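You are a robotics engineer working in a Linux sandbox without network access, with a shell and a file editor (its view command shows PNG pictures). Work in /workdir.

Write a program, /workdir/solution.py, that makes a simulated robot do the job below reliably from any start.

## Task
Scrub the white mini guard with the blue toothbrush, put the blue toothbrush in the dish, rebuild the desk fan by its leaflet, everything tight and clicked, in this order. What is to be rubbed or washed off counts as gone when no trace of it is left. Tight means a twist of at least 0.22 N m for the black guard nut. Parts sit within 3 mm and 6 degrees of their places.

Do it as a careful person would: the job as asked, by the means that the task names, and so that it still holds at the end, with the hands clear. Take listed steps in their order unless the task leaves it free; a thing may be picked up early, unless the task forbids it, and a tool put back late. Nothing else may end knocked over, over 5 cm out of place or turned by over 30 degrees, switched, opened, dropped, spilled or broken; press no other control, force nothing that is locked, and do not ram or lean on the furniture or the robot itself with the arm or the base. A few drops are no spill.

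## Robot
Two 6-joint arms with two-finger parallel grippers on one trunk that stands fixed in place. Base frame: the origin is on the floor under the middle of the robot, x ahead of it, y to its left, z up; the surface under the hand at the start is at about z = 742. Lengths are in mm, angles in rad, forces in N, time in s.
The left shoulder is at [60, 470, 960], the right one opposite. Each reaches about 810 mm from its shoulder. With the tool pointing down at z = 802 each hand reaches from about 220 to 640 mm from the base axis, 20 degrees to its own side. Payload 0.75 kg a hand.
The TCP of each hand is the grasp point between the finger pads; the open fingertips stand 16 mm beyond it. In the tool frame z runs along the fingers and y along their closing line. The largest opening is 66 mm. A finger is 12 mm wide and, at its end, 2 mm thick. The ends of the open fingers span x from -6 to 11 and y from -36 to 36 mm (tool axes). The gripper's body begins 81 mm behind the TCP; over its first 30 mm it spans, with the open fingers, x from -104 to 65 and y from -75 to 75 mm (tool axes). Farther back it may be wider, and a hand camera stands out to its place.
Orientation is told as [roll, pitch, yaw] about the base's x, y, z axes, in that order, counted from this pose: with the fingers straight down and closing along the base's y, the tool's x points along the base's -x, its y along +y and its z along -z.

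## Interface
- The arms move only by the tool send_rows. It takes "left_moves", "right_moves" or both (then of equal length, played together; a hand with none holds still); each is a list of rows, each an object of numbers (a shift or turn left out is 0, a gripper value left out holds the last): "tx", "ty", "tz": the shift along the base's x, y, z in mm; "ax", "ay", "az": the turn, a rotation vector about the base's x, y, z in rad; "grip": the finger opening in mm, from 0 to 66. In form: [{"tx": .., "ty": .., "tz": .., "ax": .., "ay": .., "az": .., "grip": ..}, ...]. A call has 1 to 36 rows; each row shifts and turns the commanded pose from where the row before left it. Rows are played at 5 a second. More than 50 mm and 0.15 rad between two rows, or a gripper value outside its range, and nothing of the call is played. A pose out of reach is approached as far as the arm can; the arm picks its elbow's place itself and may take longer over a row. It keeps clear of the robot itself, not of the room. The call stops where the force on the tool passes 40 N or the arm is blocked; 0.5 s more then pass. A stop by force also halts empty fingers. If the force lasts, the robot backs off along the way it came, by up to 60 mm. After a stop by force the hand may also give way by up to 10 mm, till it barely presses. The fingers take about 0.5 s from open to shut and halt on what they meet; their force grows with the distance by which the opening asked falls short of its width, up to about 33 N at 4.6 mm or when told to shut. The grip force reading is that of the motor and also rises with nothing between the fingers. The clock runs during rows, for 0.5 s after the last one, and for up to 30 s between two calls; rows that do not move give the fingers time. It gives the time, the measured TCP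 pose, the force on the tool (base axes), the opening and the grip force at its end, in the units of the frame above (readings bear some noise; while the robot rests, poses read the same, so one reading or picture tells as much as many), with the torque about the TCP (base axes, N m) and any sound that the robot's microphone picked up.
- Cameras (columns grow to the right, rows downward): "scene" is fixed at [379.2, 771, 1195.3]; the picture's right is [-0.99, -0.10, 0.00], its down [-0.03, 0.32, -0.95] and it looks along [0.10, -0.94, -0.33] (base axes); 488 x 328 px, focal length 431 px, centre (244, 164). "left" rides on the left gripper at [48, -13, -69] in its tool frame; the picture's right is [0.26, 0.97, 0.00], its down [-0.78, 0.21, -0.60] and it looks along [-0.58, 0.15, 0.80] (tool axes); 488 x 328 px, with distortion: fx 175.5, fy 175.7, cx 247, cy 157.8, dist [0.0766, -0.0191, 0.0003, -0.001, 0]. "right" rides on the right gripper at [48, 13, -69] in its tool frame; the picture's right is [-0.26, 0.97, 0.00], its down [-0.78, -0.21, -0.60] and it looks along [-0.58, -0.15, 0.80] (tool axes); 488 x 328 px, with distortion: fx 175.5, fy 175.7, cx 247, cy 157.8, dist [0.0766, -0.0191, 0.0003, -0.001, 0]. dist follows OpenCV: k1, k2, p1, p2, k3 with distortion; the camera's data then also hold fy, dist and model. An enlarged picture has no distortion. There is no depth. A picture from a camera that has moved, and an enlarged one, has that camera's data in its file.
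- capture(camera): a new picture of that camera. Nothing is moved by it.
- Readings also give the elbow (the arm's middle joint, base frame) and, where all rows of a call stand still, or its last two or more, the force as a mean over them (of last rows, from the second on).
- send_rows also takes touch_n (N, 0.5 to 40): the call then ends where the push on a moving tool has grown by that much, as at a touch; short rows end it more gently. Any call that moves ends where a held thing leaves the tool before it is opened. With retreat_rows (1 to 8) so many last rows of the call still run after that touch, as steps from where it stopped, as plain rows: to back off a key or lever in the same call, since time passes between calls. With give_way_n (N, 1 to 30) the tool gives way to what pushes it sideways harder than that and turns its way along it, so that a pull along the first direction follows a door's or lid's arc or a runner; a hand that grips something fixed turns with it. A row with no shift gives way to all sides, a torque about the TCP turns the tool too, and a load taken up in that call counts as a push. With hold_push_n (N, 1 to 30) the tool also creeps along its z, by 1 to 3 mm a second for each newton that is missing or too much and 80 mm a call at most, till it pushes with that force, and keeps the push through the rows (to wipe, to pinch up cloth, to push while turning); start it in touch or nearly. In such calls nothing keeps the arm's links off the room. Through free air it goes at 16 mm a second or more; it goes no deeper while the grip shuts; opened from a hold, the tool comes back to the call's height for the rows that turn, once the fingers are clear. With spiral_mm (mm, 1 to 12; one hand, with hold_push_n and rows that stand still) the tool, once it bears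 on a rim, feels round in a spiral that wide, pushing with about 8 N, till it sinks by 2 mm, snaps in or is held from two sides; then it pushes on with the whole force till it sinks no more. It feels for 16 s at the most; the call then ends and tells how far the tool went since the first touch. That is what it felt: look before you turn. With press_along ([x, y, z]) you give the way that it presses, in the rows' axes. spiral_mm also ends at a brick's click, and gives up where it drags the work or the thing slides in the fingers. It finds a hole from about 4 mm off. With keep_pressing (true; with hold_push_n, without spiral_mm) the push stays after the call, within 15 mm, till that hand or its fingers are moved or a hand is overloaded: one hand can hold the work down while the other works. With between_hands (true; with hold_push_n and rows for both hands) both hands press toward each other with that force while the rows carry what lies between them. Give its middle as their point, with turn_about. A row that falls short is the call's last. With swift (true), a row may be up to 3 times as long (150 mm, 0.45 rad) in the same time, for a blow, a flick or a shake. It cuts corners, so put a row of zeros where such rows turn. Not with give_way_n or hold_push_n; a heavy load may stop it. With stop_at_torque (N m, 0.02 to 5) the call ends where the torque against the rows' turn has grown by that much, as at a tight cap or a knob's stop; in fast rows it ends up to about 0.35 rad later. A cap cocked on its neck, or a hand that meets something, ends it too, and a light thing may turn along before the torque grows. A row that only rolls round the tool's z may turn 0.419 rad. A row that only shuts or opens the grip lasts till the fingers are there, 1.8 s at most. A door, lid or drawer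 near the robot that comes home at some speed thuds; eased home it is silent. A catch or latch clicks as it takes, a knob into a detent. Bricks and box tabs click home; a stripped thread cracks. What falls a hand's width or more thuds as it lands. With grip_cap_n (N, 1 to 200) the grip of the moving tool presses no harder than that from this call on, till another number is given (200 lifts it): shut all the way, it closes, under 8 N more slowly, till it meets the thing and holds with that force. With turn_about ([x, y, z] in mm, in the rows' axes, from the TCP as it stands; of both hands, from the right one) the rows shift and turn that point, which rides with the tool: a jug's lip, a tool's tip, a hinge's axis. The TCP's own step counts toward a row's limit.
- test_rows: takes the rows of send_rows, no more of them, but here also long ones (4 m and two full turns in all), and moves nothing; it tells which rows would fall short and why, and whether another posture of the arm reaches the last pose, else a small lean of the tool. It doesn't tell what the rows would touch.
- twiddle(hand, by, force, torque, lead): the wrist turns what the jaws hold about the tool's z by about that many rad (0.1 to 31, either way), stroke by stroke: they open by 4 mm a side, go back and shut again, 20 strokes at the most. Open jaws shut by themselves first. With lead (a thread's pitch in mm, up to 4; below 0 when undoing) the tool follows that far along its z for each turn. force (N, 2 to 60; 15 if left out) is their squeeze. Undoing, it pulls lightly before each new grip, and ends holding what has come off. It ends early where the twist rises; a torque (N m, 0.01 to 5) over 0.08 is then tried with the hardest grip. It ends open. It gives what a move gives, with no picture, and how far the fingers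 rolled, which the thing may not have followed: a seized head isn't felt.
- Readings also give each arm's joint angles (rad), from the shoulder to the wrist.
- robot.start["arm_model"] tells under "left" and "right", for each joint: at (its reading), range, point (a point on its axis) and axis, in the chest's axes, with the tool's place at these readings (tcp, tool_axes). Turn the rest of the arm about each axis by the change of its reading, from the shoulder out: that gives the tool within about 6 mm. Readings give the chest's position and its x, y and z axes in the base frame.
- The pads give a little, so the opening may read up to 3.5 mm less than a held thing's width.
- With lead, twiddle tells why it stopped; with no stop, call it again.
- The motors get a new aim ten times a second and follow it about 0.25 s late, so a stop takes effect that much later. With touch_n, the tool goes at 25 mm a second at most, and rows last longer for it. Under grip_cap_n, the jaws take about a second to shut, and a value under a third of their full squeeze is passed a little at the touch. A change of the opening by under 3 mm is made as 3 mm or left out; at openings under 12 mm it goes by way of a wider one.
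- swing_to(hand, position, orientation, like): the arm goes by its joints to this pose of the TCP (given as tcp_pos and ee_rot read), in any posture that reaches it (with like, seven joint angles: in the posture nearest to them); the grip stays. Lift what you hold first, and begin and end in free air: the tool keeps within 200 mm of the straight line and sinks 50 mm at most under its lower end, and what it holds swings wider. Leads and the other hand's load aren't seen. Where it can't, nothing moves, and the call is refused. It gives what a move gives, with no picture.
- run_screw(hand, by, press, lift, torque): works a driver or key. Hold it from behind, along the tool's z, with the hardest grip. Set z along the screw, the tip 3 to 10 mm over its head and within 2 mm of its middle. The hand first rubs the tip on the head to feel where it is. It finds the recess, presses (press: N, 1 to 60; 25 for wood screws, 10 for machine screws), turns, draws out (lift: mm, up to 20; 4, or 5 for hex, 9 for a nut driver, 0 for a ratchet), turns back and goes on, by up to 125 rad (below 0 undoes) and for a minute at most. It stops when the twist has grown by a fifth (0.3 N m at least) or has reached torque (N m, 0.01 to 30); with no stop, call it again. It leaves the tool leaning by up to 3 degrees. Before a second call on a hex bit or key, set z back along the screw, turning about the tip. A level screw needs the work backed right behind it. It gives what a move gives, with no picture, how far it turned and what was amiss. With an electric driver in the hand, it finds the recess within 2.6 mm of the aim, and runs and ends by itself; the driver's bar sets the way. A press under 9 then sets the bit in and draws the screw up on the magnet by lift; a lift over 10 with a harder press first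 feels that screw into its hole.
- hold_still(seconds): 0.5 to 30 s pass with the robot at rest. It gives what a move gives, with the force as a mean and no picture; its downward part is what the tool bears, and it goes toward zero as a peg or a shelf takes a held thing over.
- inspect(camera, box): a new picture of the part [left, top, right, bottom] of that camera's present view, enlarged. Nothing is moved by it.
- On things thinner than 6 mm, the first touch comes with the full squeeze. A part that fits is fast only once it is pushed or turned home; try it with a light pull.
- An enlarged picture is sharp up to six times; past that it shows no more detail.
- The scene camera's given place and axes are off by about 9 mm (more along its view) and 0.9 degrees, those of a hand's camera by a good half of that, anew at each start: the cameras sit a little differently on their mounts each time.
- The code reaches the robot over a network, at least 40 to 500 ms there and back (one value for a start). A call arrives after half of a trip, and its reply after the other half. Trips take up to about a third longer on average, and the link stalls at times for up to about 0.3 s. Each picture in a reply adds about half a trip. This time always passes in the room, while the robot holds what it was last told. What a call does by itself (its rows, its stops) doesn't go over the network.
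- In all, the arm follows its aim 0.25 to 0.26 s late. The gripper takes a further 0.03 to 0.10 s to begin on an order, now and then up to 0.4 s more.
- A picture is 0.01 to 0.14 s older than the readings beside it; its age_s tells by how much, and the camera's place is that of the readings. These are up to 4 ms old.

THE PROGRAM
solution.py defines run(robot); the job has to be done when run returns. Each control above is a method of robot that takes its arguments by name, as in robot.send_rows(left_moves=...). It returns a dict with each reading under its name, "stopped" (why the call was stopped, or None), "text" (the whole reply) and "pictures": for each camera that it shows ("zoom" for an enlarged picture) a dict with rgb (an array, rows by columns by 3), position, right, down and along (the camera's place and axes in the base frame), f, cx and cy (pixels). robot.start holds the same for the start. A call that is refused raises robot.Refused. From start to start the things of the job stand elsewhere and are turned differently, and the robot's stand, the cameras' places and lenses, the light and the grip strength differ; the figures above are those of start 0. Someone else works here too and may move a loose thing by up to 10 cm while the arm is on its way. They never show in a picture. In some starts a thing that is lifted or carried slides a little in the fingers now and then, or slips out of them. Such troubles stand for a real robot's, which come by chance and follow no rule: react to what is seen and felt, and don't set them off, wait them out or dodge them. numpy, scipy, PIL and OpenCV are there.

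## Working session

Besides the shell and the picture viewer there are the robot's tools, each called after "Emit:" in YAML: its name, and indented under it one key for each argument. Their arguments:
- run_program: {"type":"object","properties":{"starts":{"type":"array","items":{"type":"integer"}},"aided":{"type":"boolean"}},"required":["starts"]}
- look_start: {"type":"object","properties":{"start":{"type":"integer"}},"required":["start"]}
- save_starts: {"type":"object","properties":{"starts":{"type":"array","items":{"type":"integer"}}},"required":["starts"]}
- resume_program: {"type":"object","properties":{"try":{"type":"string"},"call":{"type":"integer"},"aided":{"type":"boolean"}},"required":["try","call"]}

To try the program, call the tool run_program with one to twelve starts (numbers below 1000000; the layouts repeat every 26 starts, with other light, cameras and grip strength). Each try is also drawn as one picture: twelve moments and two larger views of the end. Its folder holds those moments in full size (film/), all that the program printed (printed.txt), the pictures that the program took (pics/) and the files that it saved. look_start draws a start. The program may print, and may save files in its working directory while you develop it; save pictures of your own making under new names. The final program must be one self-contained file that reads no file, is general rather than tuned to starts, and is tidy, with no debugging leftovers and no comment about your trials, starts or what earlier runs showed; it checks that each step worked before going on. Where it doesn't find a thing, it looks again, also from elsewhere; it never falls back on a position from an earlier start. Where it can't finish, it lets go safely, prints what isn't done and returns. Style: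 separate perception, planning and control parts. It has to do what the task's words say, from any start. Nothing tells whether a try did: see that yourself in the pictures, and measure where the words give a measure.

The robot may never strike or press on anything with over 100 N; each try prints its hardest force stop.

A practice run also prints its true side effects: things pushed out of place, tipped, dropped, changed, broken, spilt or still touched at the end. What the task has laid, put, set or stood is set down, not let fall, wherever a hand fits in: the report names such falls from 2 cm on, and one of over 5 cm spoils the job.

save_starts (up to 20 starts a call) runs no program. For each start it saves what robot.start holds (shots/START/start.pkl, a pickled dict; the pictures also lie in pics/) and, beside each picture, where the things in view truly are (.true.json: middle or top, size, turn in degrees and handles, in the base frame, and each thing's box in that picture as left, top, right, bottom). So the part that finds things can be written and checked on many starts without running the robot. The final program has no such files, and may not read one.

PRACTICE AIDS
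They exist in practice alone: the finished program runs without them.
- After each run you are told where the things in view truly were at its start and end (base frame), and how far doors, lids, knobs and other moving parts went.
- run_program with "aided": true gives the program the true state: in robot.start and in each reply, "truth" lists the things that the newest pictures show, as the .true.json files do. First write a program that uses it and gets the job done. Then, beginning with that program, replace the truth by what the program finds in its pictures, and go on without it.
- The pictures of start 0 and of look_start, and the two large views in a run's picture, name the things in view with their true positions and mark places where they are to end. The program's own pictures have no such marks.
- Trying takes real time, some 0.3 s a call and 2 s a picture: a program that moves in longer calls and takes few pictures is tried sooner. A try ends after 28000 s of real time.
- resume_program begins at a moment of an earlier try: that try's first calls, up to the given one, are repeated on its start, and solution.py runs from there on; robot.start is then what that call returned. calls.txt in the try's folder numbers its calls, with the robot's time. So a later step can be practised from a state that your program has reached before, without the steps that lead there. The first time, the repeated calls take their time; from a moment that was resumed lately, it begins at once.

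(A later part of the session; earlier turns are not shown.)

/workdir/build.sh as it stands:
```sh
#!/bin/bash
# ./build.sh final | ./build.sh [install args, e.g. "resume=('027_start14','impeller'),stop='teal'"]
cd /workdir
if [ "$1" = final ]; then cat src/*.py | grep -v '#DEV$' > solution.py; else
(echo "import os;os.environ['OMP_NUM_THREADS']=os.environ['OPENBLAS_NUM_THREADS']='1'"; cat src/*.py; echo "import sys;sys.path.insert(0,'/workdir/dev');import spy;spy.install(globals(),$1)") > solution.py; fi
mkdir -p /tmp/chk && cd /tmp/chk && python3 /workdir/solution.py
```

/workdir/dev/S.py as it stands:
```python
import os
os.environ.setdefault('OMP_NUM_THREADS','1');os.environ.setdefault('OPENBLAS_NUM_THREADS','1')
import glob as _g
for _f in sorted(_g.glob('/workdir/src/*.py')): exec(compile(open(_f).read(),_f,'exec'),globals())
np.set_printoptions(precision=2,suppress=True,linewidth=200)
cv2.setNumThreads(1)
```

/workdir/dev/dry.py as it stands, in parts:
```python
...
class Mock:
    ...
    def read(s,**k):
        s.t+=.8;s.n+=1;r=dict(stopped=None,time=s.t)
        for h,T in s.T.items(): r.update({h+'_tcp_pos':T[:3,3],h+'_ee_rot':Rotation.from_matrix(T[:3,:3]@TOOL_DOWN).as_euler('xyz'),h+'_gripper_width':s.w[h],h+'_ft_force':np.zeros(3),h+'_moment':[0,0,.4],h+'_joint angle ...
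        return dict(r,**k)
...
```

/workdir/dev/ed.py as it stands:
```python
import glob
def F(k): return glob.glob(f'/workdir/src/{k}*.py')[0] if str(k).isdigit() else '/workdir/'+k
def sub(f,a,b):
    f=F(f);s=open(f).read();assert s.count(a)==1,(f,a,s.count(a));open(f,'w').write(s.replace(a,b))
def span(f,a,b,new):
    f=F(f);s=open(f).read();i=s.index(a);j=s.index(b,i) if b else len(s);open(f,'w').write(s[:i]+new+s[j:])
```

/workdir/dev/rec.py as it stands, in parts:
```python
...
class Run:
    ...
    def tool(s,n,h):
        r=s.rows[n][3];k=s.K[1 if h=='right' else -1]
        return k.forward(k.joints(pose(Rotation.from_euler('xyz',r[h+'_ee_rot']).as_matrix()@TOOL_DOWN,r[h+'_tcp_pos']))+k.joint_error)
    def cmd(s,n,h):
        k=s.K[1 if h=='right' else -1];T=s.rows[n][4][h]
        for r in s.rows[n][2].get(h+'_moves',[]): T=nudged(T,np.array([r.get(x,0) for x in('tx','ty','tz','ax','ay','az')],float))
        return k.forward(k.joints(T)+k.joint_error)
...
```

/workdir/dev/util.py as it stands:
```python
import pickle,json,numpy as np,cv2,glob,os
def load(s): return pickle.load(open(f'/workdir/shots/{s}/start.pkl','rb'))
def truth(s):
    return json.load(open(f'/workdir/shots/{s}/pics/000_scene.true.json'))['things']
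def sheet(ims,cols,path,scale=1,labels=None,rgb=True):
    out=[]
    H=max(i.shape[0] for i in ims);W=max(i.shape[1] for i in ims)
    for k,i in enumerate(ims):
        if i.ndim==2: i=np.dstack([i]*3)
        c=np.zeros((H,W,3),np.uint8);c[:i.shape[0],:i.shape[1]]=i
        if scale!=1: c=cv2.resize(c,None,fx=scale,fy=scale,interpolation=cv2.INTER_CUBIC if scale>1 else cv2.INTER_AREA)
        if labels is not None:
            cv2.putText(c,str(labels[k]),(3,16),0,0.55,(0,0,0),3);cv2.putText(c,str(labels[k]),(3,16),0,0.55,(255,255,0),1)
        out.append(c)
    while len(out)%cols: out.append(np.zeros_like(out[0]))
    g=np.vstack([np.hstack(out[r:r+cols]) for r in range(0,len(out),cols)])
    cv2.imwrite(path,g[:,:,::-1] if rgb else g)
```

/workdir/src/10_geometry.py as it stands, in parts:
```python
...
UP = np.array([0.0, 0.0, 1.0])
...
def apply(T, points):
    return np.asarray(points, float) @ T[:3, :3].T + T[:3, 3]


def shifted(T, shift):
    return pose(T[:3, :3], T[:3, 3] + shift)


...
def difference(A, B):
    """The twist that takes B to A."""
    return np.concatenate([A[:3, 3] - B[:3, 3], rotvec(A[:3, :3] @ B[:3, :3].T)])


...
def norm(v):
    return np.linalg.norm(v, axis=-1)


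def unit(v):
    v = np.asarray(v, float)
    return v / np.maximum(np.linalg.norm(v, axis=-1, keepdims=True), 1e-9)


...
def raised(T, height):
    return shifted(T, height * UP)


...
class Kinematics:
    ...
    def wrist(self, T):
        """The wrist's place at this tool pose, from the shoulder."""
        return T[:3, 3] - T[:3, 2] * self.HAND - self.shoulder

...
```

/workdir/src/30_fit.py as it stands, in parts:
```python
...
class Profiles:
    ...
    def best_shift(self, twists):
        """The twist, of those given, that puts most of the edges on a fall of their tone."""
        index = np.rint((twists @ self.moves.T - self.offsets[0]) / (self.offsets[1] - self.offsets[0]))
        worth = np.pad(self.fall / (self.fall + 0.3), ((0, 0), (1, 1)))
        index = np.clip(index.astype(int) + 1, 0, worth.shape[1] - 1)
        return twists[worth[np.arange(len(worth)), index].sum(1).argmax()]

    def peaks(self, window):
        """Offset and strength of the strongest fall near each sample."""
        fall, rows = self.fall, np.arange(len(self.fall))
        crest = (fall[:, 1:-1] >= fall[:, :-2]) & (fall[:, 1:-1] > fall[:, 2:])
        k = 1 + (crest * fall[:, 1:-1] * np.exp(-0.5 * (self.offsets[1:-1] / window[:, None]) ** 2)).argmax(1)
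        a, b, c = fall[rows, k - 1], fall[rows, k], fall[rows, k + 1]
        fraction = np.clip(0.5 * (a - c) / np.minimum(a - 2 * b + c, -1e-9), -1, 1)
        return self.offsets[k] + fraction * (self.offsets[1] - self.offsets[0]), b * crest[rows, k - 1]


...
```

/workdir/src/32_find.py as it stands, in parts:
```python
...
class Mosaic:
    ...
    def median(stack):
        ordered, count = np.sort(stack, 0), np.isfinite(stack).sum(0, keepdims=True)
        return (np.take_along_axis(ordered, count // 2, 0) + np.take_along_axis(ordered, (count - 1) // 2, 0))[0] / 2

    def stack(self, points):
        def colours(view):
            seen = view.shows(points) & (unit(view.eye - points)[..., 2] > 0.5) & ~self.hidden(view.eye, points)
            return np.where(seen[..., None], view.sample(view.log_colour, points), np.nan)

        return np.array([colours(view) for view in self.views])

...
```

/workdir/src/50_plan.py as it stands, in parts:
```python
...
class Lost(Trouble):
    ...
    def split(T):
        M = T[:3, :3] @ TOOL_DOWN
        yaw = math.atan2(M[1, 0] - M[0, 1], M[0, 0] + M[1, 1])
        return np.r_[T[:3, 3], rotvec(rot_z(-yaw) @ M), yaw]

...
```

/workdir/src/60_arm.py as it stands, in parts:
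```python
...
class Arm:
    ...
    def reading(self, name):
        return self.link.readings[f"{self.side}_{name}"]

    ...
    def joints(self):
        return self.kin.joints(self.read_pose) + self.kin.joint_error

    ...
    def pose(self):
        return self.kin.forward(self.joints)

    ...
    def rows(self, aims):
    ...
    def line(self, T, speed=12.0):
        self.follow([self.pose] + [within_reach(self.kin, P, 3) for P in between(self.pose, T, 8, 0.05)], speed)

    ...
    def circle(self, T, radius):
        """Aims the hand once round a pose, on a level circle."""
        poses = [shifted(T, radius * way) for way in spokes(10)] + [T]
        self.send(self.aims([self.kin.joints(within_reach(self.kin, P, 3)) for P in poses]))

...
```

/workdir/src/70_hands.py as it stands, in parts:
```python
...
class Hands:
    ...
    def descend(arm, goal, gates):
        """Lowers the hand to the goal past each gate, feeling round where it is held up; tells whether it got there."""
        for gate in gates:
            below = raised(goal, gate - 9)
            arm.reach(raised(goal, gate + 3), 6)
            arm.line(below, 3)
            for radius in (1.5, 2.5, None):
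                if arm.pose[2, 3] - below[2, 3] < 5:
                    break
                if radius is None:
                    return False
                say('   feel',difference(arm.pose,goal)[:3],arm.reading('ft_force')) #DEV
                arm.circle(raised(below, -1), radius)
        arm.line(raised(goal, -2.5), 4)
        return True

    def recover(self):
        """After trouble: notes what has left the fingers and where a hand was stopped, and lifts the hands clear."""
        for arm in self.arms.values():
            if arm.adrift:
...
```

```bash
cd /workdir; sed -n 110,222p src/20_views.py; sed -n 1,123p src/32_find.py
```

```text
def view_features(view):
    grey = cv2.cvtColor(view.rgb, cv2.COLOR_RGB2GRAY)
    sift = cv2.SIFT_create(900, contrastThreshold=0.015, enable_precise_upscale=True)
    keys, descriptors = sift.detectAndCompute(grey, view.clear)
    if len(keys) < 2:
        return np.zeros((0, 3)), np.zeros((0, 128), np.float32)
    return view.lens.rays([k.pt for k in keys]), np.sqrt(descriptors / descriptors.sum(1, keepdims=True))


def match_features(first, second):
    """Index pairs of the features that two views share."""
    if min(len(first[0]), len(second[0])) < 20:
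        return []
    likeness = first[1] @ second[1].T
    rows = np.arange(len(likeness))
    best = likeness.argmax(1)
    mutual = likeness.argmax(0)[best] == rows
    nearest = 1 - likeness[rows, best]
    likeness[rows, best] = 0
    a = np.flatnonzero(mutual & (nearest < 0.55 * (1 - likeness.max(1))))
    if len(a) < 18:
        return []
    _, fits = cv2.findEssentialMat(first[0][a, :2], second[0][best[a], :2], np.eye(3), cv2.RANSAC, 0.99, 0.004, 300)
    if fits is None or fits.sum() < 15:
        return []
    return [(i, best[i]) for i in a[fits[:, 0] > 0]]


def feature_tracks(views):
    """Scene points seen in several views: first guesses, and (view, point, x, y) for each sighting."""
    features = [view_features(v) for v in views]
    first = np.cumsum([0] + [len(f[0]) for f in features])
    links = np.array([(first[i] + a, first[j] + b) for i in range(len(views)) for j in range(i)
                      for a, b in match_features(features[i], features[j])]).reshape(-1, 2)
    graph = sparse.coo_matrix((np.ones(len(links)), links.T), shape=(first[-1], first[-1]))
    labels = connected_components(graph, directed=False)[1]
    rays = np.vstack([f[0] for f in features])
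    owner = np.repeat(np.arange(len(views)), np.diff(first))
    points, sightings = [], []
    for label in np.flatnonzero(np.bincount(labels) >= 3):
        members = np.flatnonzero(labels == label)
        if len(set(owner[members])) < max(3, len(members) - 1):
            continue
        eyes = np.array([views[i].eye for i in owner[members]])
        along = unit([views[owner[m]].camera[:3, :3] @ rays[m] for m in members])
        across = np.eye(3) - along[:, :, None] * along[:, None, :]
        if np.linalg.eigvalsh(across.sum(0))[0] < 0.02:
            continue
        point = np.linalg.solve(across.sum(0), np.einsum("nij,nj->i", across, eyes))
        if (unit(point - eyes) * along).sum(1).min() > math.cos(0.2):
            sightings += [(owner[m], len(points), *rays[m, :2]) for m in members]
            points.append(point)
    return np.array(points), np.array(sightings)


JOINT_ERROR_SPREAD = [0.02, 0.01, 0.02, 0.06, 0.04, 0.06]
MOUNT_ERROR_SPREAD = [5.0, 5.0, 5.0, 0.008, 0.008, 0.008]
READING_NOISE = 0.0005


def calibrate(views, arms):
    """Bundle adjustment of both arms' joint offsets and camera mounts.

    Returns the standard deviation, in mm, that is left in the cameras' places on the hands.
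    """
    points, sightings = feature_tracks(views)
    if len(points) < 50:
        return math.inf
    vi, pi, seen = sightings[:, 0].astype(int), sightings[:, 1].astype(int), sightings[:, 2:]
    n, shared = len(views), 12 * len(arms)
    noise = np.zeros((n, 6))
    prior = 1 / np.array((JOINT_ERROR_SPREAD + MOUNT_ERROR_SPREAD) * len(arms) + [READING_NOISE] * 6 * n) ** 2
    focal = np.array([v.lens.focal[0] for v in views])[vi]
    rows = np.arange(len(vi) + 1)
    for iteration in range(22):
        chain = np.zeros((n, 6, len(prior)))
        for i, view in enumerate(views):
            k = 12 * arms.index(view.kin)
            moves = view.kin.jacobian(view.joints, view.eye)
            chain[i, :, k:k + 6] = chain[i, :, shared + 6 * i:shared + 6 * i + 6] = moves
            chain[i, :3, k + 6:k + 9] = chain[i, 3:, k + 9:k + 12] = view.tool[:3, :3]
        chain = chain.reshape(6 * n, -1)
        cameras = np.array([v.camera for v in views])[vi]
        reach = points[pi] - cameras[:, :3, 3]
        local = np.einsum("nji,nj->ni", cameras[:, :3, :3], reach)
        depth = np.maximum(local[:, 2:], 20.0)
        miss = (local[:, :2] / depth - seen) * focal[:, None]
        weight = 1 / np.sqrt(1 + (norm(miss) / max(0.4, 15 * 0.7 ** iteration)) ** 2) / 0.25
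        slope = np.concatenate([np.tile(np.eye(2), (len(vi), 1, 1)), -(local[:, :2] / depth)[:, :, None]], 2)
        by_point = slope @ cameras[:, :3, :3].transpose(0, 2, 1) * (focal * weight / depth[:, 0])[:, None, None]
        by_camera = np.concatenate([-by_point, np.cross(by_point, reach[:, None, :])], 2)
        A = sparse.bsr_matrix((by_camera, vi, rows), shape=(2 * len(vi), 6 * n))
        B = sparse.bsr_matrix((by_point, pi, rows), shape=(2 * len(vi), 3 * len(points)))
        blocks = np.tile(1e-5 * np.eye(3), (len(points), 1, 1))
        np.add.at(blocks, pi, by_point.transpose(0, 2, 1) @ by_point)
        spread = sparse.bsr_matrix((np.linalg.inv(blocks), rows[:len(points)], rows[:len(points) + 1]))
        r = (miss * weight[:, None]).ravel()
        coupling = A.T @ B
        H = chain.T @ (A.T @ A - coupling @ spread @ coupling.T).toarray() @ chain + np.diag(prior)
        now = np.concatenate([np.r_[a.joint_error, a.mount_error] for a in arms] + [noise.ravel()])
        step = -np.linalg.solve(H, chain.T @ (A.T @ r - coupling @ (spread @ (B.T @ r))) + prior * now)
        points -= (spread @ (B.T @ r + coupling.T @ (chain @ step))).reshape(-1, 3)
        noise += step[shared:].reshape(n, 6)
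        for arm, change in zip(arms, step[:shared].reshape(-1, 2, 6)):
            arm.joint_error = arm.joint_error + change[0]
            arm.mount_error = arm.mount_error + change[1]
        for view, jitter in zip(views, noise):
            view.place(jitter)
    return float(np.sqrt(np.diag(np.linalg.inv(H))[:shared].reshape(-1, 12)[:, 6:9].max()))


# ======================================================================
# Perception: finding parts on the bench
# ======================================================================

Mark = collections.namedtuple("Mark", "tone z inside outside")


def marks(tone, contrast, z, inside, outside):
    """Pairs of places at a height z, the tone being higher by the contrast at the first of each."""
    inside, outside = np.broadcast_arrays(np.array(inside, float)[..., :2], np.array(outside, float)[..., :2])
    return [Mark(tuple(tone / contrast), z, a, b) for a, b in zip(inside, outside)]


def halo(tone, contrast, z, inside, outside, count=12):
    return marks(tone, contrast, z, inside * spokes(count), outside * spokes(count))


def stripe(tone, contrast, z, xs, inside, outside):
    return marks(tone, contrast, z, [(x, s * inside) for x in xs for s in (1, -1)],
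                 [(x, s * outside) for x in xs for s in (1, -1)])


class Mosaic:
    """An area seen from straight above: for each height, the median of several views."""

    CELL = 2.5

    def __init__(self, views, low, high, floor, hidden):
        self.views, self.floor, self.hidden = views, floor, hidden
        self.grid = np.stack(np.meshgrid(*(np.arange(a, b, self.CELL) for a, b in zip(low, high)), [0.0],
                                         indexing="ij"), -1)[:, :, 0]
        self.levels = {}
        self.gains = np.zeros((len(views), 1, 1, 3), np.float32)
        sparse_stack = self.stack(self.grid[::4, ::4] + floor * UP)
        for _ in range(3):
            excess = sparse_stack - self.gains - self.median(sparse_stack - self.gains)
            self.gains[:, 0, 0] += np.nan_to_num(self.median(excess.reshape(len(views), -1, 3).swapaxes(0, 1)))

    @staticmethod
    def median(stack):
        ordered, count = np.sort(stack, 0), np.isfinite(stack).sum(0, keepdims=True)
        return (np.take_along_axis(ordered, count // 2, 0) + np.take_along_axis(ordered, (count - 1) // 2, 0))[0] / 2

    def stack(self, points):
        def colours(view):
            seen = view.shows(points) & (unit(view.eye - points)[..., 2] > 0.5) & ~self.hidden(view.eye, points)
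            return np.where(seen[..., None], view.sample(view.log_colour, points), np.nan)

        return np.array([colours(view) for view in self.views])

    def level(self, z):
        if z not in self.levels:
            self.levels[z] = self.median(self.stack(self.grid + (self.floor + z) * UP) - self.gains)
        return self.levels[z]

    def matches(self, pattern, yaws, count, allowed):
        """The best of the allowed places for a pattern of marks, as (score, pose)."""
        rim = int(max(norm(p) for mark in pattern for p in mark[2:]) / self.CELL) + 2
        tones = {(tone, z): np.pad(self.level(z) @ np.float32(tone), rim, constant_values=np.nan)
                 for tone, z in {mark[:2] for mark in pattern}}
        rows, columns = self.grid.shape[:2]
        scores = np.zeros((len(yaws), rows, columns), np.float32)
        for score, yaw in zip(scores, yaws):
            for tone, z, *places in pattern:
                (i, j), (k, m) = np.rint(np.array(places) @ rot_z(yaw)[:2, :2].T / self.CELL).astype(int) + rim
                contrast = tones[tone, z][i:i + rows, j:j + columns] - tones[tone, z][k:k + rows, m:m + columns]
                score += np.clip(cv2.patchNaNs(contrast, 0), -0.5, 1) / len(pattern)
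        scores = ndimage.gaussian_filter(scores, 0.6, mode=("wrap", "nearest", "nearest"))
        best, found = np.where(allowed(self.grid), scores.max(0), -1), []
        for _ in range(count):
            i, j = np.unravel_index(best.argmax(), best.shape)
            found.append((float(best[i, j]), upright(self.grid[i, j] + self.floor * UP, yaws[scores[:, i, j].argmax()])))
            best[norm(self.grid - self.grid[i, j]) < 18] = -1
        return found


def pattern_scores(pattern, poses, views):
    """How well a pattern matches, at each of these poses, in the views that face it."""
    tones, poses = np.array([mark[0] for mark in pattern]), np.asarray(poses)
    points = (poses[:, :3] @ np.array([(*place, z, 1) for _, z, *pair in pattern for place in pair]).T).swapaxes(1, 2)
    total, count = 0.0, 0
    for view in views:
        facing = (unit(view.eye - poses[:, :3, 3]) * poses[:, :3, 2]).sum(1, keepdims=True) > 0.28
        colours, seen = view.sample(view.log_colour, points), view.shows(points)
        seen = seen[:, ::2] & seen[:, 1::2] & facing
        total += seen * np.clip(((colours[:, ::2] - colours[:, 1::2]) * tones).sum(-1), -0.5, 1)
        count += seen
    return (total / np.maximum(count, 2)).mean(1)


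def home_in(pattern, guess, views):
    """The score and pose of a pattern's best match in the views near a guess, at any height and slant."""
    places = np.array([(*place, z) for _, z, *pair in pattern for place in pair])
    views = sorted(views, key=lambda view: (-view.shows(apply(guess, places[None])).mean().round(1), norm(view.eye - guess[:3, 3])))[:8]
    slant = 0.2 if np.abs(places[:, :2]).max() > 50 else 0.0
    twists = np.random.default_rng(0).normal(size=(14, 150, 6)) * [9, 9, 12, slant, slant, 0.4 * slant]
    for batch, spread in zip(twists, np.geomspace(1, 0.1, len(twists))):
        poses = [guess] + [nudged(guess, spread * twist) for twist in batch]
        score, guess = max(zip(pattern_scores(pattern, poses, views), poses), key=lambda match: match[0] - 0.1 * tilt_of(match[1]))
    return float(score), guess


def leaning_hubs(hub, foot, views, count=5):
    """The best poses for the marks of a guard's hub, if the guard leans on something that stands at `foot`."""
    poses = np.array([pose(slant, foot + far * way + z * UP - hub[0].z * slant[:, 2])
                      for far in range(55, 250, 7) for way in spokes(far)
                      for slant in [rot_z(bearing(way)) @ rot_y(0.8)] for z in range(25, 150, 7)])
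    scores = np.concatenate([pattern_scores(hub, batch, views) for batch in np.array_split(poses, 40)])
    for _ in range(count):
        best = poses[scores.argmax()]
        scores[norm(poses[:, :3, 3] - best[:3, 3]) < 40] = -1
        yield best


def slant_about_hub(hub, rim, guess, views):
    """The pose at which the marks of a guard's rim match as well as those of its hub."""
    pivot, random = pose(p=hub[0].z * UP), np.random.default_rng(0)
    for stage, spread in enumerate([(5, 0.1), (3, 0.1), (3, 0.3), (3, 0.3), (3, 0.3), (2, 0.1), (2, 0.05), (1, 0.02)]):
        poses = [guess] + [nudged(guess @ pivot, twist) @ inverse(pivot) for twist in random.normal(size=(500, 6)) * np.repeat(spread, 3)]
        guess = poses[pattern_scores(hub if stage < 2 else hub + rim, poses, views).argmax()]
    return guess
```

```bash
cd /workdir/dev; cat > /tmp/e.py <<'E'
from ed import *
span(30,'''        index = np.rint((twists @ self.moves.T''','''    def peaks(''','''        worth = np.pad(self.fall / (self.fall + 0.3), ((0, 0), (1, 1)))

        def scores(batch):
            index = np.rint((batch @ self.moves.T - self.offsets[0]) / (self.offsets[1] - self.offsets[0])).astype(int)
            return worth[np.arange(len(worth)), np.clip(index + 1, 0, worth.shape[1] - 1)].sum(1)

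        batches = np.array_split(twists, 1 + len(twists) * len(worth) // 100_000)
        return twists[np.concatenate([scores(batch) for batch in batches]).argmax()]

''')
E
python3 - < /tmp/e.py; python3 an82.py 073_start222; cat ../src/12_solids.py
```

```text
start rss 88 anon 42260 peak 88 cpu 0.4
views rss 116 anon 68740 peak 116 cpu 0.7
cal 0.41 rss 138 anon 84232 peak 168 cpu 5.8
stock rss 248 anon 195868 peak 379 cpu 35.3
(327, 488, 3) [[448.13, -193.96, 744.63], [373.87, 60.38, 745.56], [678.55, -207.55, 745.68], [623.51, 31.63, 745.9], [478.81, -304.99, 746.53], [328.3, -219.22, 744.69], [644.25, 174.19, 746.29], [531.74, -152.54, 745.27], [407.18, -118.98, 745.06]]
def solid(bottom, top, x=0.0, y=0.0, half=(0, 0), r=0.0, hole=-1e6):
    """An upright prism: a rectangle of these half sizes grown by r, hollow out to `hole`."""
    return [x, y, 0.0, *half, hole, r, bottom, top]


def block(xs, ys, top):
    return solid(-50, top, sum(xs) / 2, sum(ys) / 2, ((xs[1] - xs[0]) / 2, (ys[1] - ys[0]) / 2))


def placed(solids, T):
    """Upright prisms that hold these solids once they are moved by T."""
    out = np.array(solids, float)
    half_height, slant = (out[:, 8] - out[:, 7]) / 2, norm(T[2, :2])
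    middle = apply(T, np.column_stack([out[:, :2], out[:, 7] + half_height]))
    rise = abs(T[2, 2]) * half_height + out[:, 3:5] @ np.abs(T[2, :2]) + slant * out[:, 6]
    out[:, :2], out[:, 2], out[:, 7], out[:, 8] = middle[:, :2], yaw_of(T), middle[:, 2] - rise, middle[:, 2] + rise
    return out


def outline(solids):
    """Points round the top and bottom of each solid."""
    points = []
    for x, y, _, half_x, half_y, _, r, bottom, top in solids:
        out = spokes(4 * math.ceil(0.8 + r / 16))
        points += [np.sign(out) * [half_x, half_y, 0] + r * out + [x, y, z] for z in (bottom, top)]
    return np.vstack(points)


def gaps(points, solids):
    """For each solid, its distance from the nearest of the points; negative if one is inside."""
    x, y, yaw, half_x, half_y, hole, r, bottom, top = solids.T
    dx, dy, z = points[:, :1] - x, points[:, 1:2] - y, points[:, 2:]

    def corner(a, b):
        return np.where((a > 0) & (b > 0), np.sqrt(a * a + b * b), np.maximum(a, b))

    core = corner(np.abs(dx * np.cos(yaw) + dy * np.sin(yaw)) - half_x, np.abs(dy * np.cos(yaw) - dx * np.sin(yaw)) - half_y)
    return corner(np.maximum(core - r, hole - core), np.maximum(bottom - z, z - top)).min(0)
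```

```bash
cd /workdir/dev; cat > /tmp/e.py <<'E'
from ed import *
sub(32,'''            self.levels[z] = self.median(self.stack(self.grid + (self.floor + z) * UP) - self.gains)
''','''            strips = np.array_split(self.grid + (self.floor + z) * UP, 6)
            self.levels[z] = np.vstack([self.median(self.stack(strip) - self.gains) for strip in strips])
''')
E
python3 - < /tmp/e.py; python3 an82.py 073_start222 | tail -2; cd ..; awk '/===== click the far/{f=1} /===== click the near/{f=0} f' runs/069_start199/trace.txt | grep -v "fit orange [pb]\|recover\|set_down$\|fit_on$\|<" | cut -c1-140 | grep -v "fit orange fit_tumbled" | head -70
```

```text
stock rss 268 anon 216940 peak 348 cpu 39.8
(327, 488, 3) [[448.13, -193.96, 744.63], [373.87, 60.38, 745.56], [678.55, -207.55, 745.68], [623.51, 31.63, 745.9], [478.81, -304.99, 746.53], [328.3, -219.22, 744.69], [644.25, 174.19, 746.29], [531.74, -152.54, 745.27], [407.18, -118.98, 745.06]]
731 1276 ===== click the far rim cap on cpu 64
731 1276 pick orange rim cap left cost 19 lean 0.00 [489.6 300.2 740.2] -> [313.  157.1 740.8]
739 1292   fit orange take 1.00/0.4 at [488.9 299.4 740.2] d -0.2 0.3 -0.1 /-0 -0 0
745 1299   settle 5 -0.5 0.1 0.7 /2 2 1
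746 1301   took 14.7
752 1308   held orange 1.00 at [314.1 157.3 764.7] d 1.2 0.2 -0.3 /-4 -21 2
758 1316   relax release [314.4 154.8 763.7] [-1.5, 1.8, 0.9] 0.0
761 1321 pick orange rim cap right cost 12 lean 0.60 [313.  157.1 740.8] -> [560.9 -48.8 877.3]
771 1338   fit orange take 0.57/0.4 at [310.7 153.2 740.5] d -0.5 -1.2 -0.1 /0 0 0
773 1341   settle 1 -0.1 -0.4 0.8 /-1 -2 2
774 1342   took 14.8
781 1354   held orange 0.96 at [559.9 -47.2 899.9] d 0.1 1.2 -0.5 /12 -48 -8
786 1360   settle 4 0.3 -0.5 0.8 /3 -2 2
788 1363   descend True -1.3 0.8 5.6 /-4 -6 9 [-9.2, -7.1, 9.8]
789 1363   held orange 0.88 at [559.6 -48.4 882. ] d -0.1 -0.3 -0.9 /-8 82 3
791 1365   held orange 1.00 at [559.9 -49.2 899.4] d -0.2 0.1 0.2 /-3 39 2
795 1370   settle 3 -0.3 -0.4 0.5 /1 1 -2
797 1373   descend True -1.5 0.7 2.7 /3 -3 1 [-4.7, -2.3, 6.5]
798 1373   held orange 0.78 at [560.2 -48.4 882.2] d 0.8 -0.3 2.2 /-5 37 2
801 1376   held orange 1.00 at [560.2 -48.7 900.8] d -0.3 0.5 -2.6 /7 34 -1
801 1376 !! Trying to click the far rim cap on: the orange rim cap has shifted too far in the fingers.
809 1388   held orange 1.00 at [311.4 153.3 766.6] d 0.3 -0.0 -0.1 /6 -5 -0
815 1396   relax release [309.5 145.8 765.9] [-1.0, -3.4, 2.0] 0.02
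818 1400 search
848 1454     end 0.88 -0.17
848 1454     end 0.89 -0.08
848 1454    examined orange rim cap 1.00 [313.1 154.5 741.1] yaw 1.04 roll 0.00 tilt 0.00
848 1454 pick orange rim cap right cost 12 lean 0.60 [313.1 154.5 741.1] -> [560.9 -48.8 877.3]
857 1472   fit orange take 0.57/0.4 at [310.2 150.3 740.9] d -0.4 -0.8 -0.1 /0 0 0
859 1475   settle 1 0.1 -0.4 -0.1 /-1 1 0
860 1477   took 14.7
867 1488   held orange 0.96 at [561.2 -49.5 902.5] d 0.3 1.1 -0.7 /12 -44 -9
869 1490   settle 1 0.5 0.3 0.3 /2 0 1
870 1492    feel [ 3.4  0.1 11.6] [4.4, 4.3, 8.0]
872 1497   descend True -0.6 0.4 6.8 /2 -7 2 [-7.9, -8.5, 7.0]
873 1497   held orange 0.92 at [560.6 -48.6 883.9] d 0.2 -0.2 -0.2 /-1 76 -0
875 1499   held orange 1.00 at [559.8 -48.9 901. ] d -0.7 -0.1 0.4 /-3 45 2
882 1507   settle 6 -0.0 0.9 1.0 /6 -3 3
883 1509    feel [-1.   0.4  7.6] [-2.4, -1.4, 4.0]
885 1514   descend True -1.0 0.3 5.9 /3 -2 2 [-9.1, -7.7, 5.7]
886 1514   held orange 0.77 at [558.9 -48.5 883.2] d -1.1 -0.0 -0.1 /-5 26 3
889 1516   held orange 1.00 at [562.5 -48.5 904.9] d 0.9 0.1 -0.8 /11 112 -4
889 1516 !! Trying to click the far rim cap on: the orange rim cap has shifted too far in the fingers.
897 1530   held orange 1.00 at [376.3 125.6 765.3] d 0.1 0.1 -0.5 /-29 39 3
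904 1540   relax release [370.7 120.5 765.7] [0.3, -2.2, 0.9] -0.1
907 1544 search
936 1596     end 0.88 -0.18
936 1596     end 0.89 -0.10
936 1596    examined orange rim cap 1.00 [378.3 127.1 741. ] yaw 1.34 roll 0.00 tilt 0.00
936 1596 pick orange rim cap right cost 14 lean 0.60 [378.3 127.1 741. ] -> [560.9 -48.8 877.3]
948 1617   fit orange take 0.59/0.4 at [374.6 125.4 740.5] d -0.6 0.2 -0.1 /0 -0 0
950 1620   settle 1 -0.3 -0.5 -0.9 /-1 5 -1
951 1622   took 14.8
959 1634   held orange 0.92 at [562.4 -47.4 901.8] d 2.3 1.0 -0.9 /15 -17 -10
963 1639   settle 3 -0.1 -0.4 0.4 /1 -4 -2
965 1642   descend True -0.8 0.6 2.8 /4 -0 -0 [-4.1, -3.9, 3.6]
966 1642   held orange 0.88 at [559.3 -48.4 879.5] d -0.8 -0.3 -0.5 /-7 33 3
973 1650 ** send_rows None snap
973 1650   relax press [555.  -49.2 900.1] [-0.4, 0.4, 21.2] 0.01
974 1651   relax release [554.6 -48.9 900.3] [-1.1, -1.2, 0.0] 0.06
```

```bash
cd /workdir/dev; cat > /tmp/t.py <<'E'
from rec import *
for run,ns in (('069_start199',[*range(779,799),*range(957,967)]),('071_start212',range(840,850))):
  R=Run(run);k=R.K[1]
  for n in ns:
    if n in R.rows:
        T,C=R.tool(n,'right'),R.cmd(n,'right');u=unit((T[:3,3]-k.shoulder)*[1,1,0]);w=np.cross(UP,u);F=np.array(R.rows[n][3]['right_ft_force'])
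        tip=apply(T,[0,0,12])
        print(n,'r %.1f z %.1f stretch %.1f cmd %.1f'%(u@(tip-k.shoulder),tip[2],norm(k.wrist(T)),norm(k.wrist(C))),'lead',(1000*(k.joints(C)-k.joints(T))).round(),'F',np.round([F@u,F@w,F[2]]),'q',k.joints(T)[[1,2,4]])
E
python3 - < /tmp/t.py
```

```text
780 r 656.2 z 913.6 stretch 589.0 cmd 589.8 lead [ -0. -41. -11.  -9.  -5.   4.] F [ 1.  0. -2.] q [0.9 0.7 1.2]
782 r 655.1 z 908.2 stretch 593.7 cmd 594.9 lead [ -5.  -5. -19.   6.  -1.  -6.] F [-5. -0.  0.] q [1.  0.6 1.3]
783 r 655.9 z 903.4 stretch 593.9 cmd 593.8 lead [-4. -8.  2. -1. -6. -1.] F [-1. -1.  1.] q [1.  0.6 1.2]
784 r 656.9 z 903.9 stretch 593.4 cmd 594.6 lead [ -3. -36. -20.  -4.   4.   0.] F [ 4.  2. -0.] q [1.  0.6 1.2]
785 r 656.5 z 907.1 stretch 593.9 cmd 594.5 lead [  3. -40. -11.  -4.  -3.   1.] F [-1.  0. -2.] q [1.  0.6 1.2]
786 r 656.4 z 906.1 stretch 593.4 cmd 593.9 lead [  4. -12.  -9.  -3.   2.   1.] F [2. 1. 1.] q [1.  0.6 1.2]
787 r 655.9 z 896.8 stretch 591.6 cmd 591.8 lead [-2. -6. -4.  1. -5.  6.] F [-7. -1.  2.] q [1.  0.6 1.2]
788 r 656.0 z 896.4 stretch 591.0 cmd 590.9 lead [ -5.  -2.   3.   3. -12.  13.] F [-12.   1.  10.] q [1.  0.6 1.2]
790 r 654.9 z 913.9 stretch 583.8 cmd 584.0 lead [  4. -43.  -3. -12.  -3.   7.] F [8. 1. 0.] q [0.9 0.7 1.1]
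792 r 654.6 z 904.8 stretch 575.9 cmd 576.1 lead [  5. -41.  -2. -12.  -3.   9.] F [ 7.  1. -0.] q [0.9 0.8 1.1]
793 r 657.0 z 909.6 stretch 576.0 cmd 577.0 lead [  3. -38. -11.  -7.   5.   2.] F [6. 1. 0.] q [0.9 0.8 1.1]
794 r 654.5 z 908.3 stretch 575.4 cmd 577.1 lead [  2.  -9. -18.  -9.   7.   2.] F [-0. -1.  0.] q [0.9 0.8 1.1]
795 r 654.8 z 906.9 stretch 575.9 cmd 576.7 lead [  1. -10.  -8.  -7. -10.   2.] F [-4. -0.  0.] q [0.9 0.8 1.1]
796 r 654.6 z 897.3 stretch 573.4 cmd 573.9 lead [-1. -5. -5. -6. -4. -3.] F [-3.  1.  2.] q [0.9 0.9 1. ]
797 r 654.7 z 894.5 stretch 572.6 cmd 573.1 lead [-4. -3. -5. -2. -6.  2.] F [-5.  1.  6.] q [0.9 0.9 1. ]
958 r 657.1 z 914.4 stretch 590.0 cmd 589.7 lead [ -2. -43.   4.  -5. -13.   2.] F [ 2.  0. -1.] q [0.9 0.7 1.2]
960 r 654.4 z 906.7 stretch 588.4 cmd 588.6 lead [-2. -7. -4. -1. -5. -1.] F [ 1. -0.  1.] q [0.9 0.7 1.2]
961 r 654.6 z 901.7 stretch 588.0 cmd 588.4 lead [-3. -7. -6. -5. -3. -2.] F [-1.  0.  1.] q [0.9 0.7 1.2]
962 r 654.0 z 901.4 stretch 587.6 cmd 588.9 lead [ -3. -39. -18.  -5.  -1.   3.] F [ 2.  0. -2.] q [0.9 0.7 1.2]
963 r 654.9 z 904.8 stretch 587.9 cmd 589.1 lead [ -3. -41. -17.   0.  -5.  -0.] F [ 1. -0. -1.] q [0.9 0.7 1.2]
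964 r 654.8 z 893.4 stretch 585.9 cmd 586.3 lead [-2. -9. -5. -3. -1.  2.] F [-4. -0.  0.] q [0.9 0.7 1.2]
965 r 655.0 z 892.6 stretch 585.7 cmd 585.4 lead [ -2.  -7.   4.  -6. -10.   4.] F [-6. -0.  4.] q [0.9 0.7 1.2]
840 r 651.8 z 917.8 stretch 581.7 cmd 582.2 lead [  1. -42.  -6.  -3.  -6.   1.] F [ 2.  1. -2.] q [0.9 0.8 1.1]
842 r 649.9 z 909.4 stretch 579.6 cmd 580.2 lead [-2. -8. -7.  4. -1. -4.] F [1. 1. 0.] q [0.9 0.8 1.1]
843 r 650.8 z 906.4 stretch 579.1 cmd 580.2 lead [ -1.  -7. -12.  -3.   5.  -3.] F [1. 0. 1.] q [0.9 0.8 1.1]
844 r 649.4 z 906.3 stretch 579.1 cmd 580.4 lead [  2. -40. -15.  -5.   3.  -2.] F [-0. -1. -2.] q [0.9 0.8 1.1]
845 r 651.5 z 910.9 stretch 579.8 cmd 580.6 lead [  3. -41.  -9.  -8.  -4.   5.] F [ 0.  0. -2.] q [0.9 0.8 1.1]
846 r 649.5 z 908.0 stretch 579.1 cmd 579.9 lead [  4. -14.  -8.  -4.   2.   3.] F [2. 0. 1.] q [0.9 0.8 1.1]
847 r 649.8 z 908.4 stretch 579.2 cmd 580.2 lead [  3. -12. -11.  -1.  -6.   2.] F [-5. -0. -0.] q [0.9 0.8 1.1]
848 r 651.1 z 900.0 stretch 577.6 cmd 577.7 lead [ 3. -7. -1. -6. -1.  5.] F [-0. -1.  1.] q [0.9 0.8 1.1]
849 r 651.1 z 894.8 stretch 577.3 cmd 576.8 lead [  2. -12.   5.  -1.  -7.   2.] F [2. 0. 3.] q [0.9 0.8 1.1]
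```

```bash
cd /workdir; cat > /tmp/t.py <<'E'
import glob,collections,numpy as np
D=collections.defaultdict(list)
for f in sorted(sum((glob.glob(f'runs/{k}_*/trace.txt') for k in('062','069','071')),[])):
    L=open(f).read().split('\n')
    for i,l in enumerate(L):
        if '=====' in l: st=' '.join(l.split()[5:7])
        if 'descend True' in l: D[st].append((float(l.split()[6]),f[5:8]+f[14:17]+'@'+l.split()[0],'relax' in L[i+2] or 'snap' in L[i+2]))
for k,v in D.items():
    z=np.array([a[0] for a in v]);print(k,len(z),np.percentile(z,[0,25,50,75,100]),[a for a in v if a[0]>2.4])
E
python3 /tmp/t.py
```

```text
white guard 36 [0.4   0.775 1.1   1.525 4.   ] [(2.8, '062157@506', False), (3.1, '062157@549', True), (4.0, '071214@520', False)]
guard nut 32 [-1.   0.3  0.5  0.9  3.4] [(3.4, '071217@738', True)]
impeller on 34 [ 0.4    1.3    1.5    1.775 12.7  ] [(4.3, '062157@725', False), (12.7, '062157@742', False), (3.9, '062157@815', True), (2.9, '071216@622', True)]
teal guard 36 [-0.5    0.075  0.4    0.8    7.9  ] [(2.5, '062173@969', True), (7.9, '071205@736', False)]
far rim 40 [0.1   0.7   1.35  2.625 6.8  ] [(4.6, '062173@1036', False), (6.2, '062173@1048', False), (5.7, '062173@1057', False), (4.7, '062173@1277', False), (3.2, '062173@1285', True), (5.6, '069199@788', False), (2.7, '069199@797', False), (6.8, '069199@872', False), (5.9, '069199@885', False), (2.8, '069199@965', True), (2.6, '069203@936', True)]
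near rim 31 [-0.6   0.4   0.9   1.45  2.4 ] []
```

```bash
cd /workdir/dev; cat > /tmp/e.py <<'E'
from ed import *
sub(70,'''        """Lowers the hand to the goal past each gate, feeling round where it is held up; tells whether it got there."""
''','''        """Lowers the hand to the goal past each gate, feeling round where it is held up; tells whether it got there.

        A leaning hand that is held up yields forward and so jams the part on its pin; drawing it back frees it.
        """
''')
sub(70,'''        arm.line(raised(goal, -2.5), 4)
        return True
''','''        arm.line(raised(goal, -2.5), 4)
        if arm.pose[2, 3] - goal[2, 3] > 2.5:
            say('   jam',difference(arm.pose,goal)[:3],arm.reading('ft_force')) #DEV
            arm.circle(shifted(raised(goal, -2.5), -4 * goal[:3, 2] * [1, 1, 0]), 1.5)
        return True
''')
E
python3 - < /tmp/e.py; cd ..; ./build.sh troubles=8
```

```text
(no output)
```

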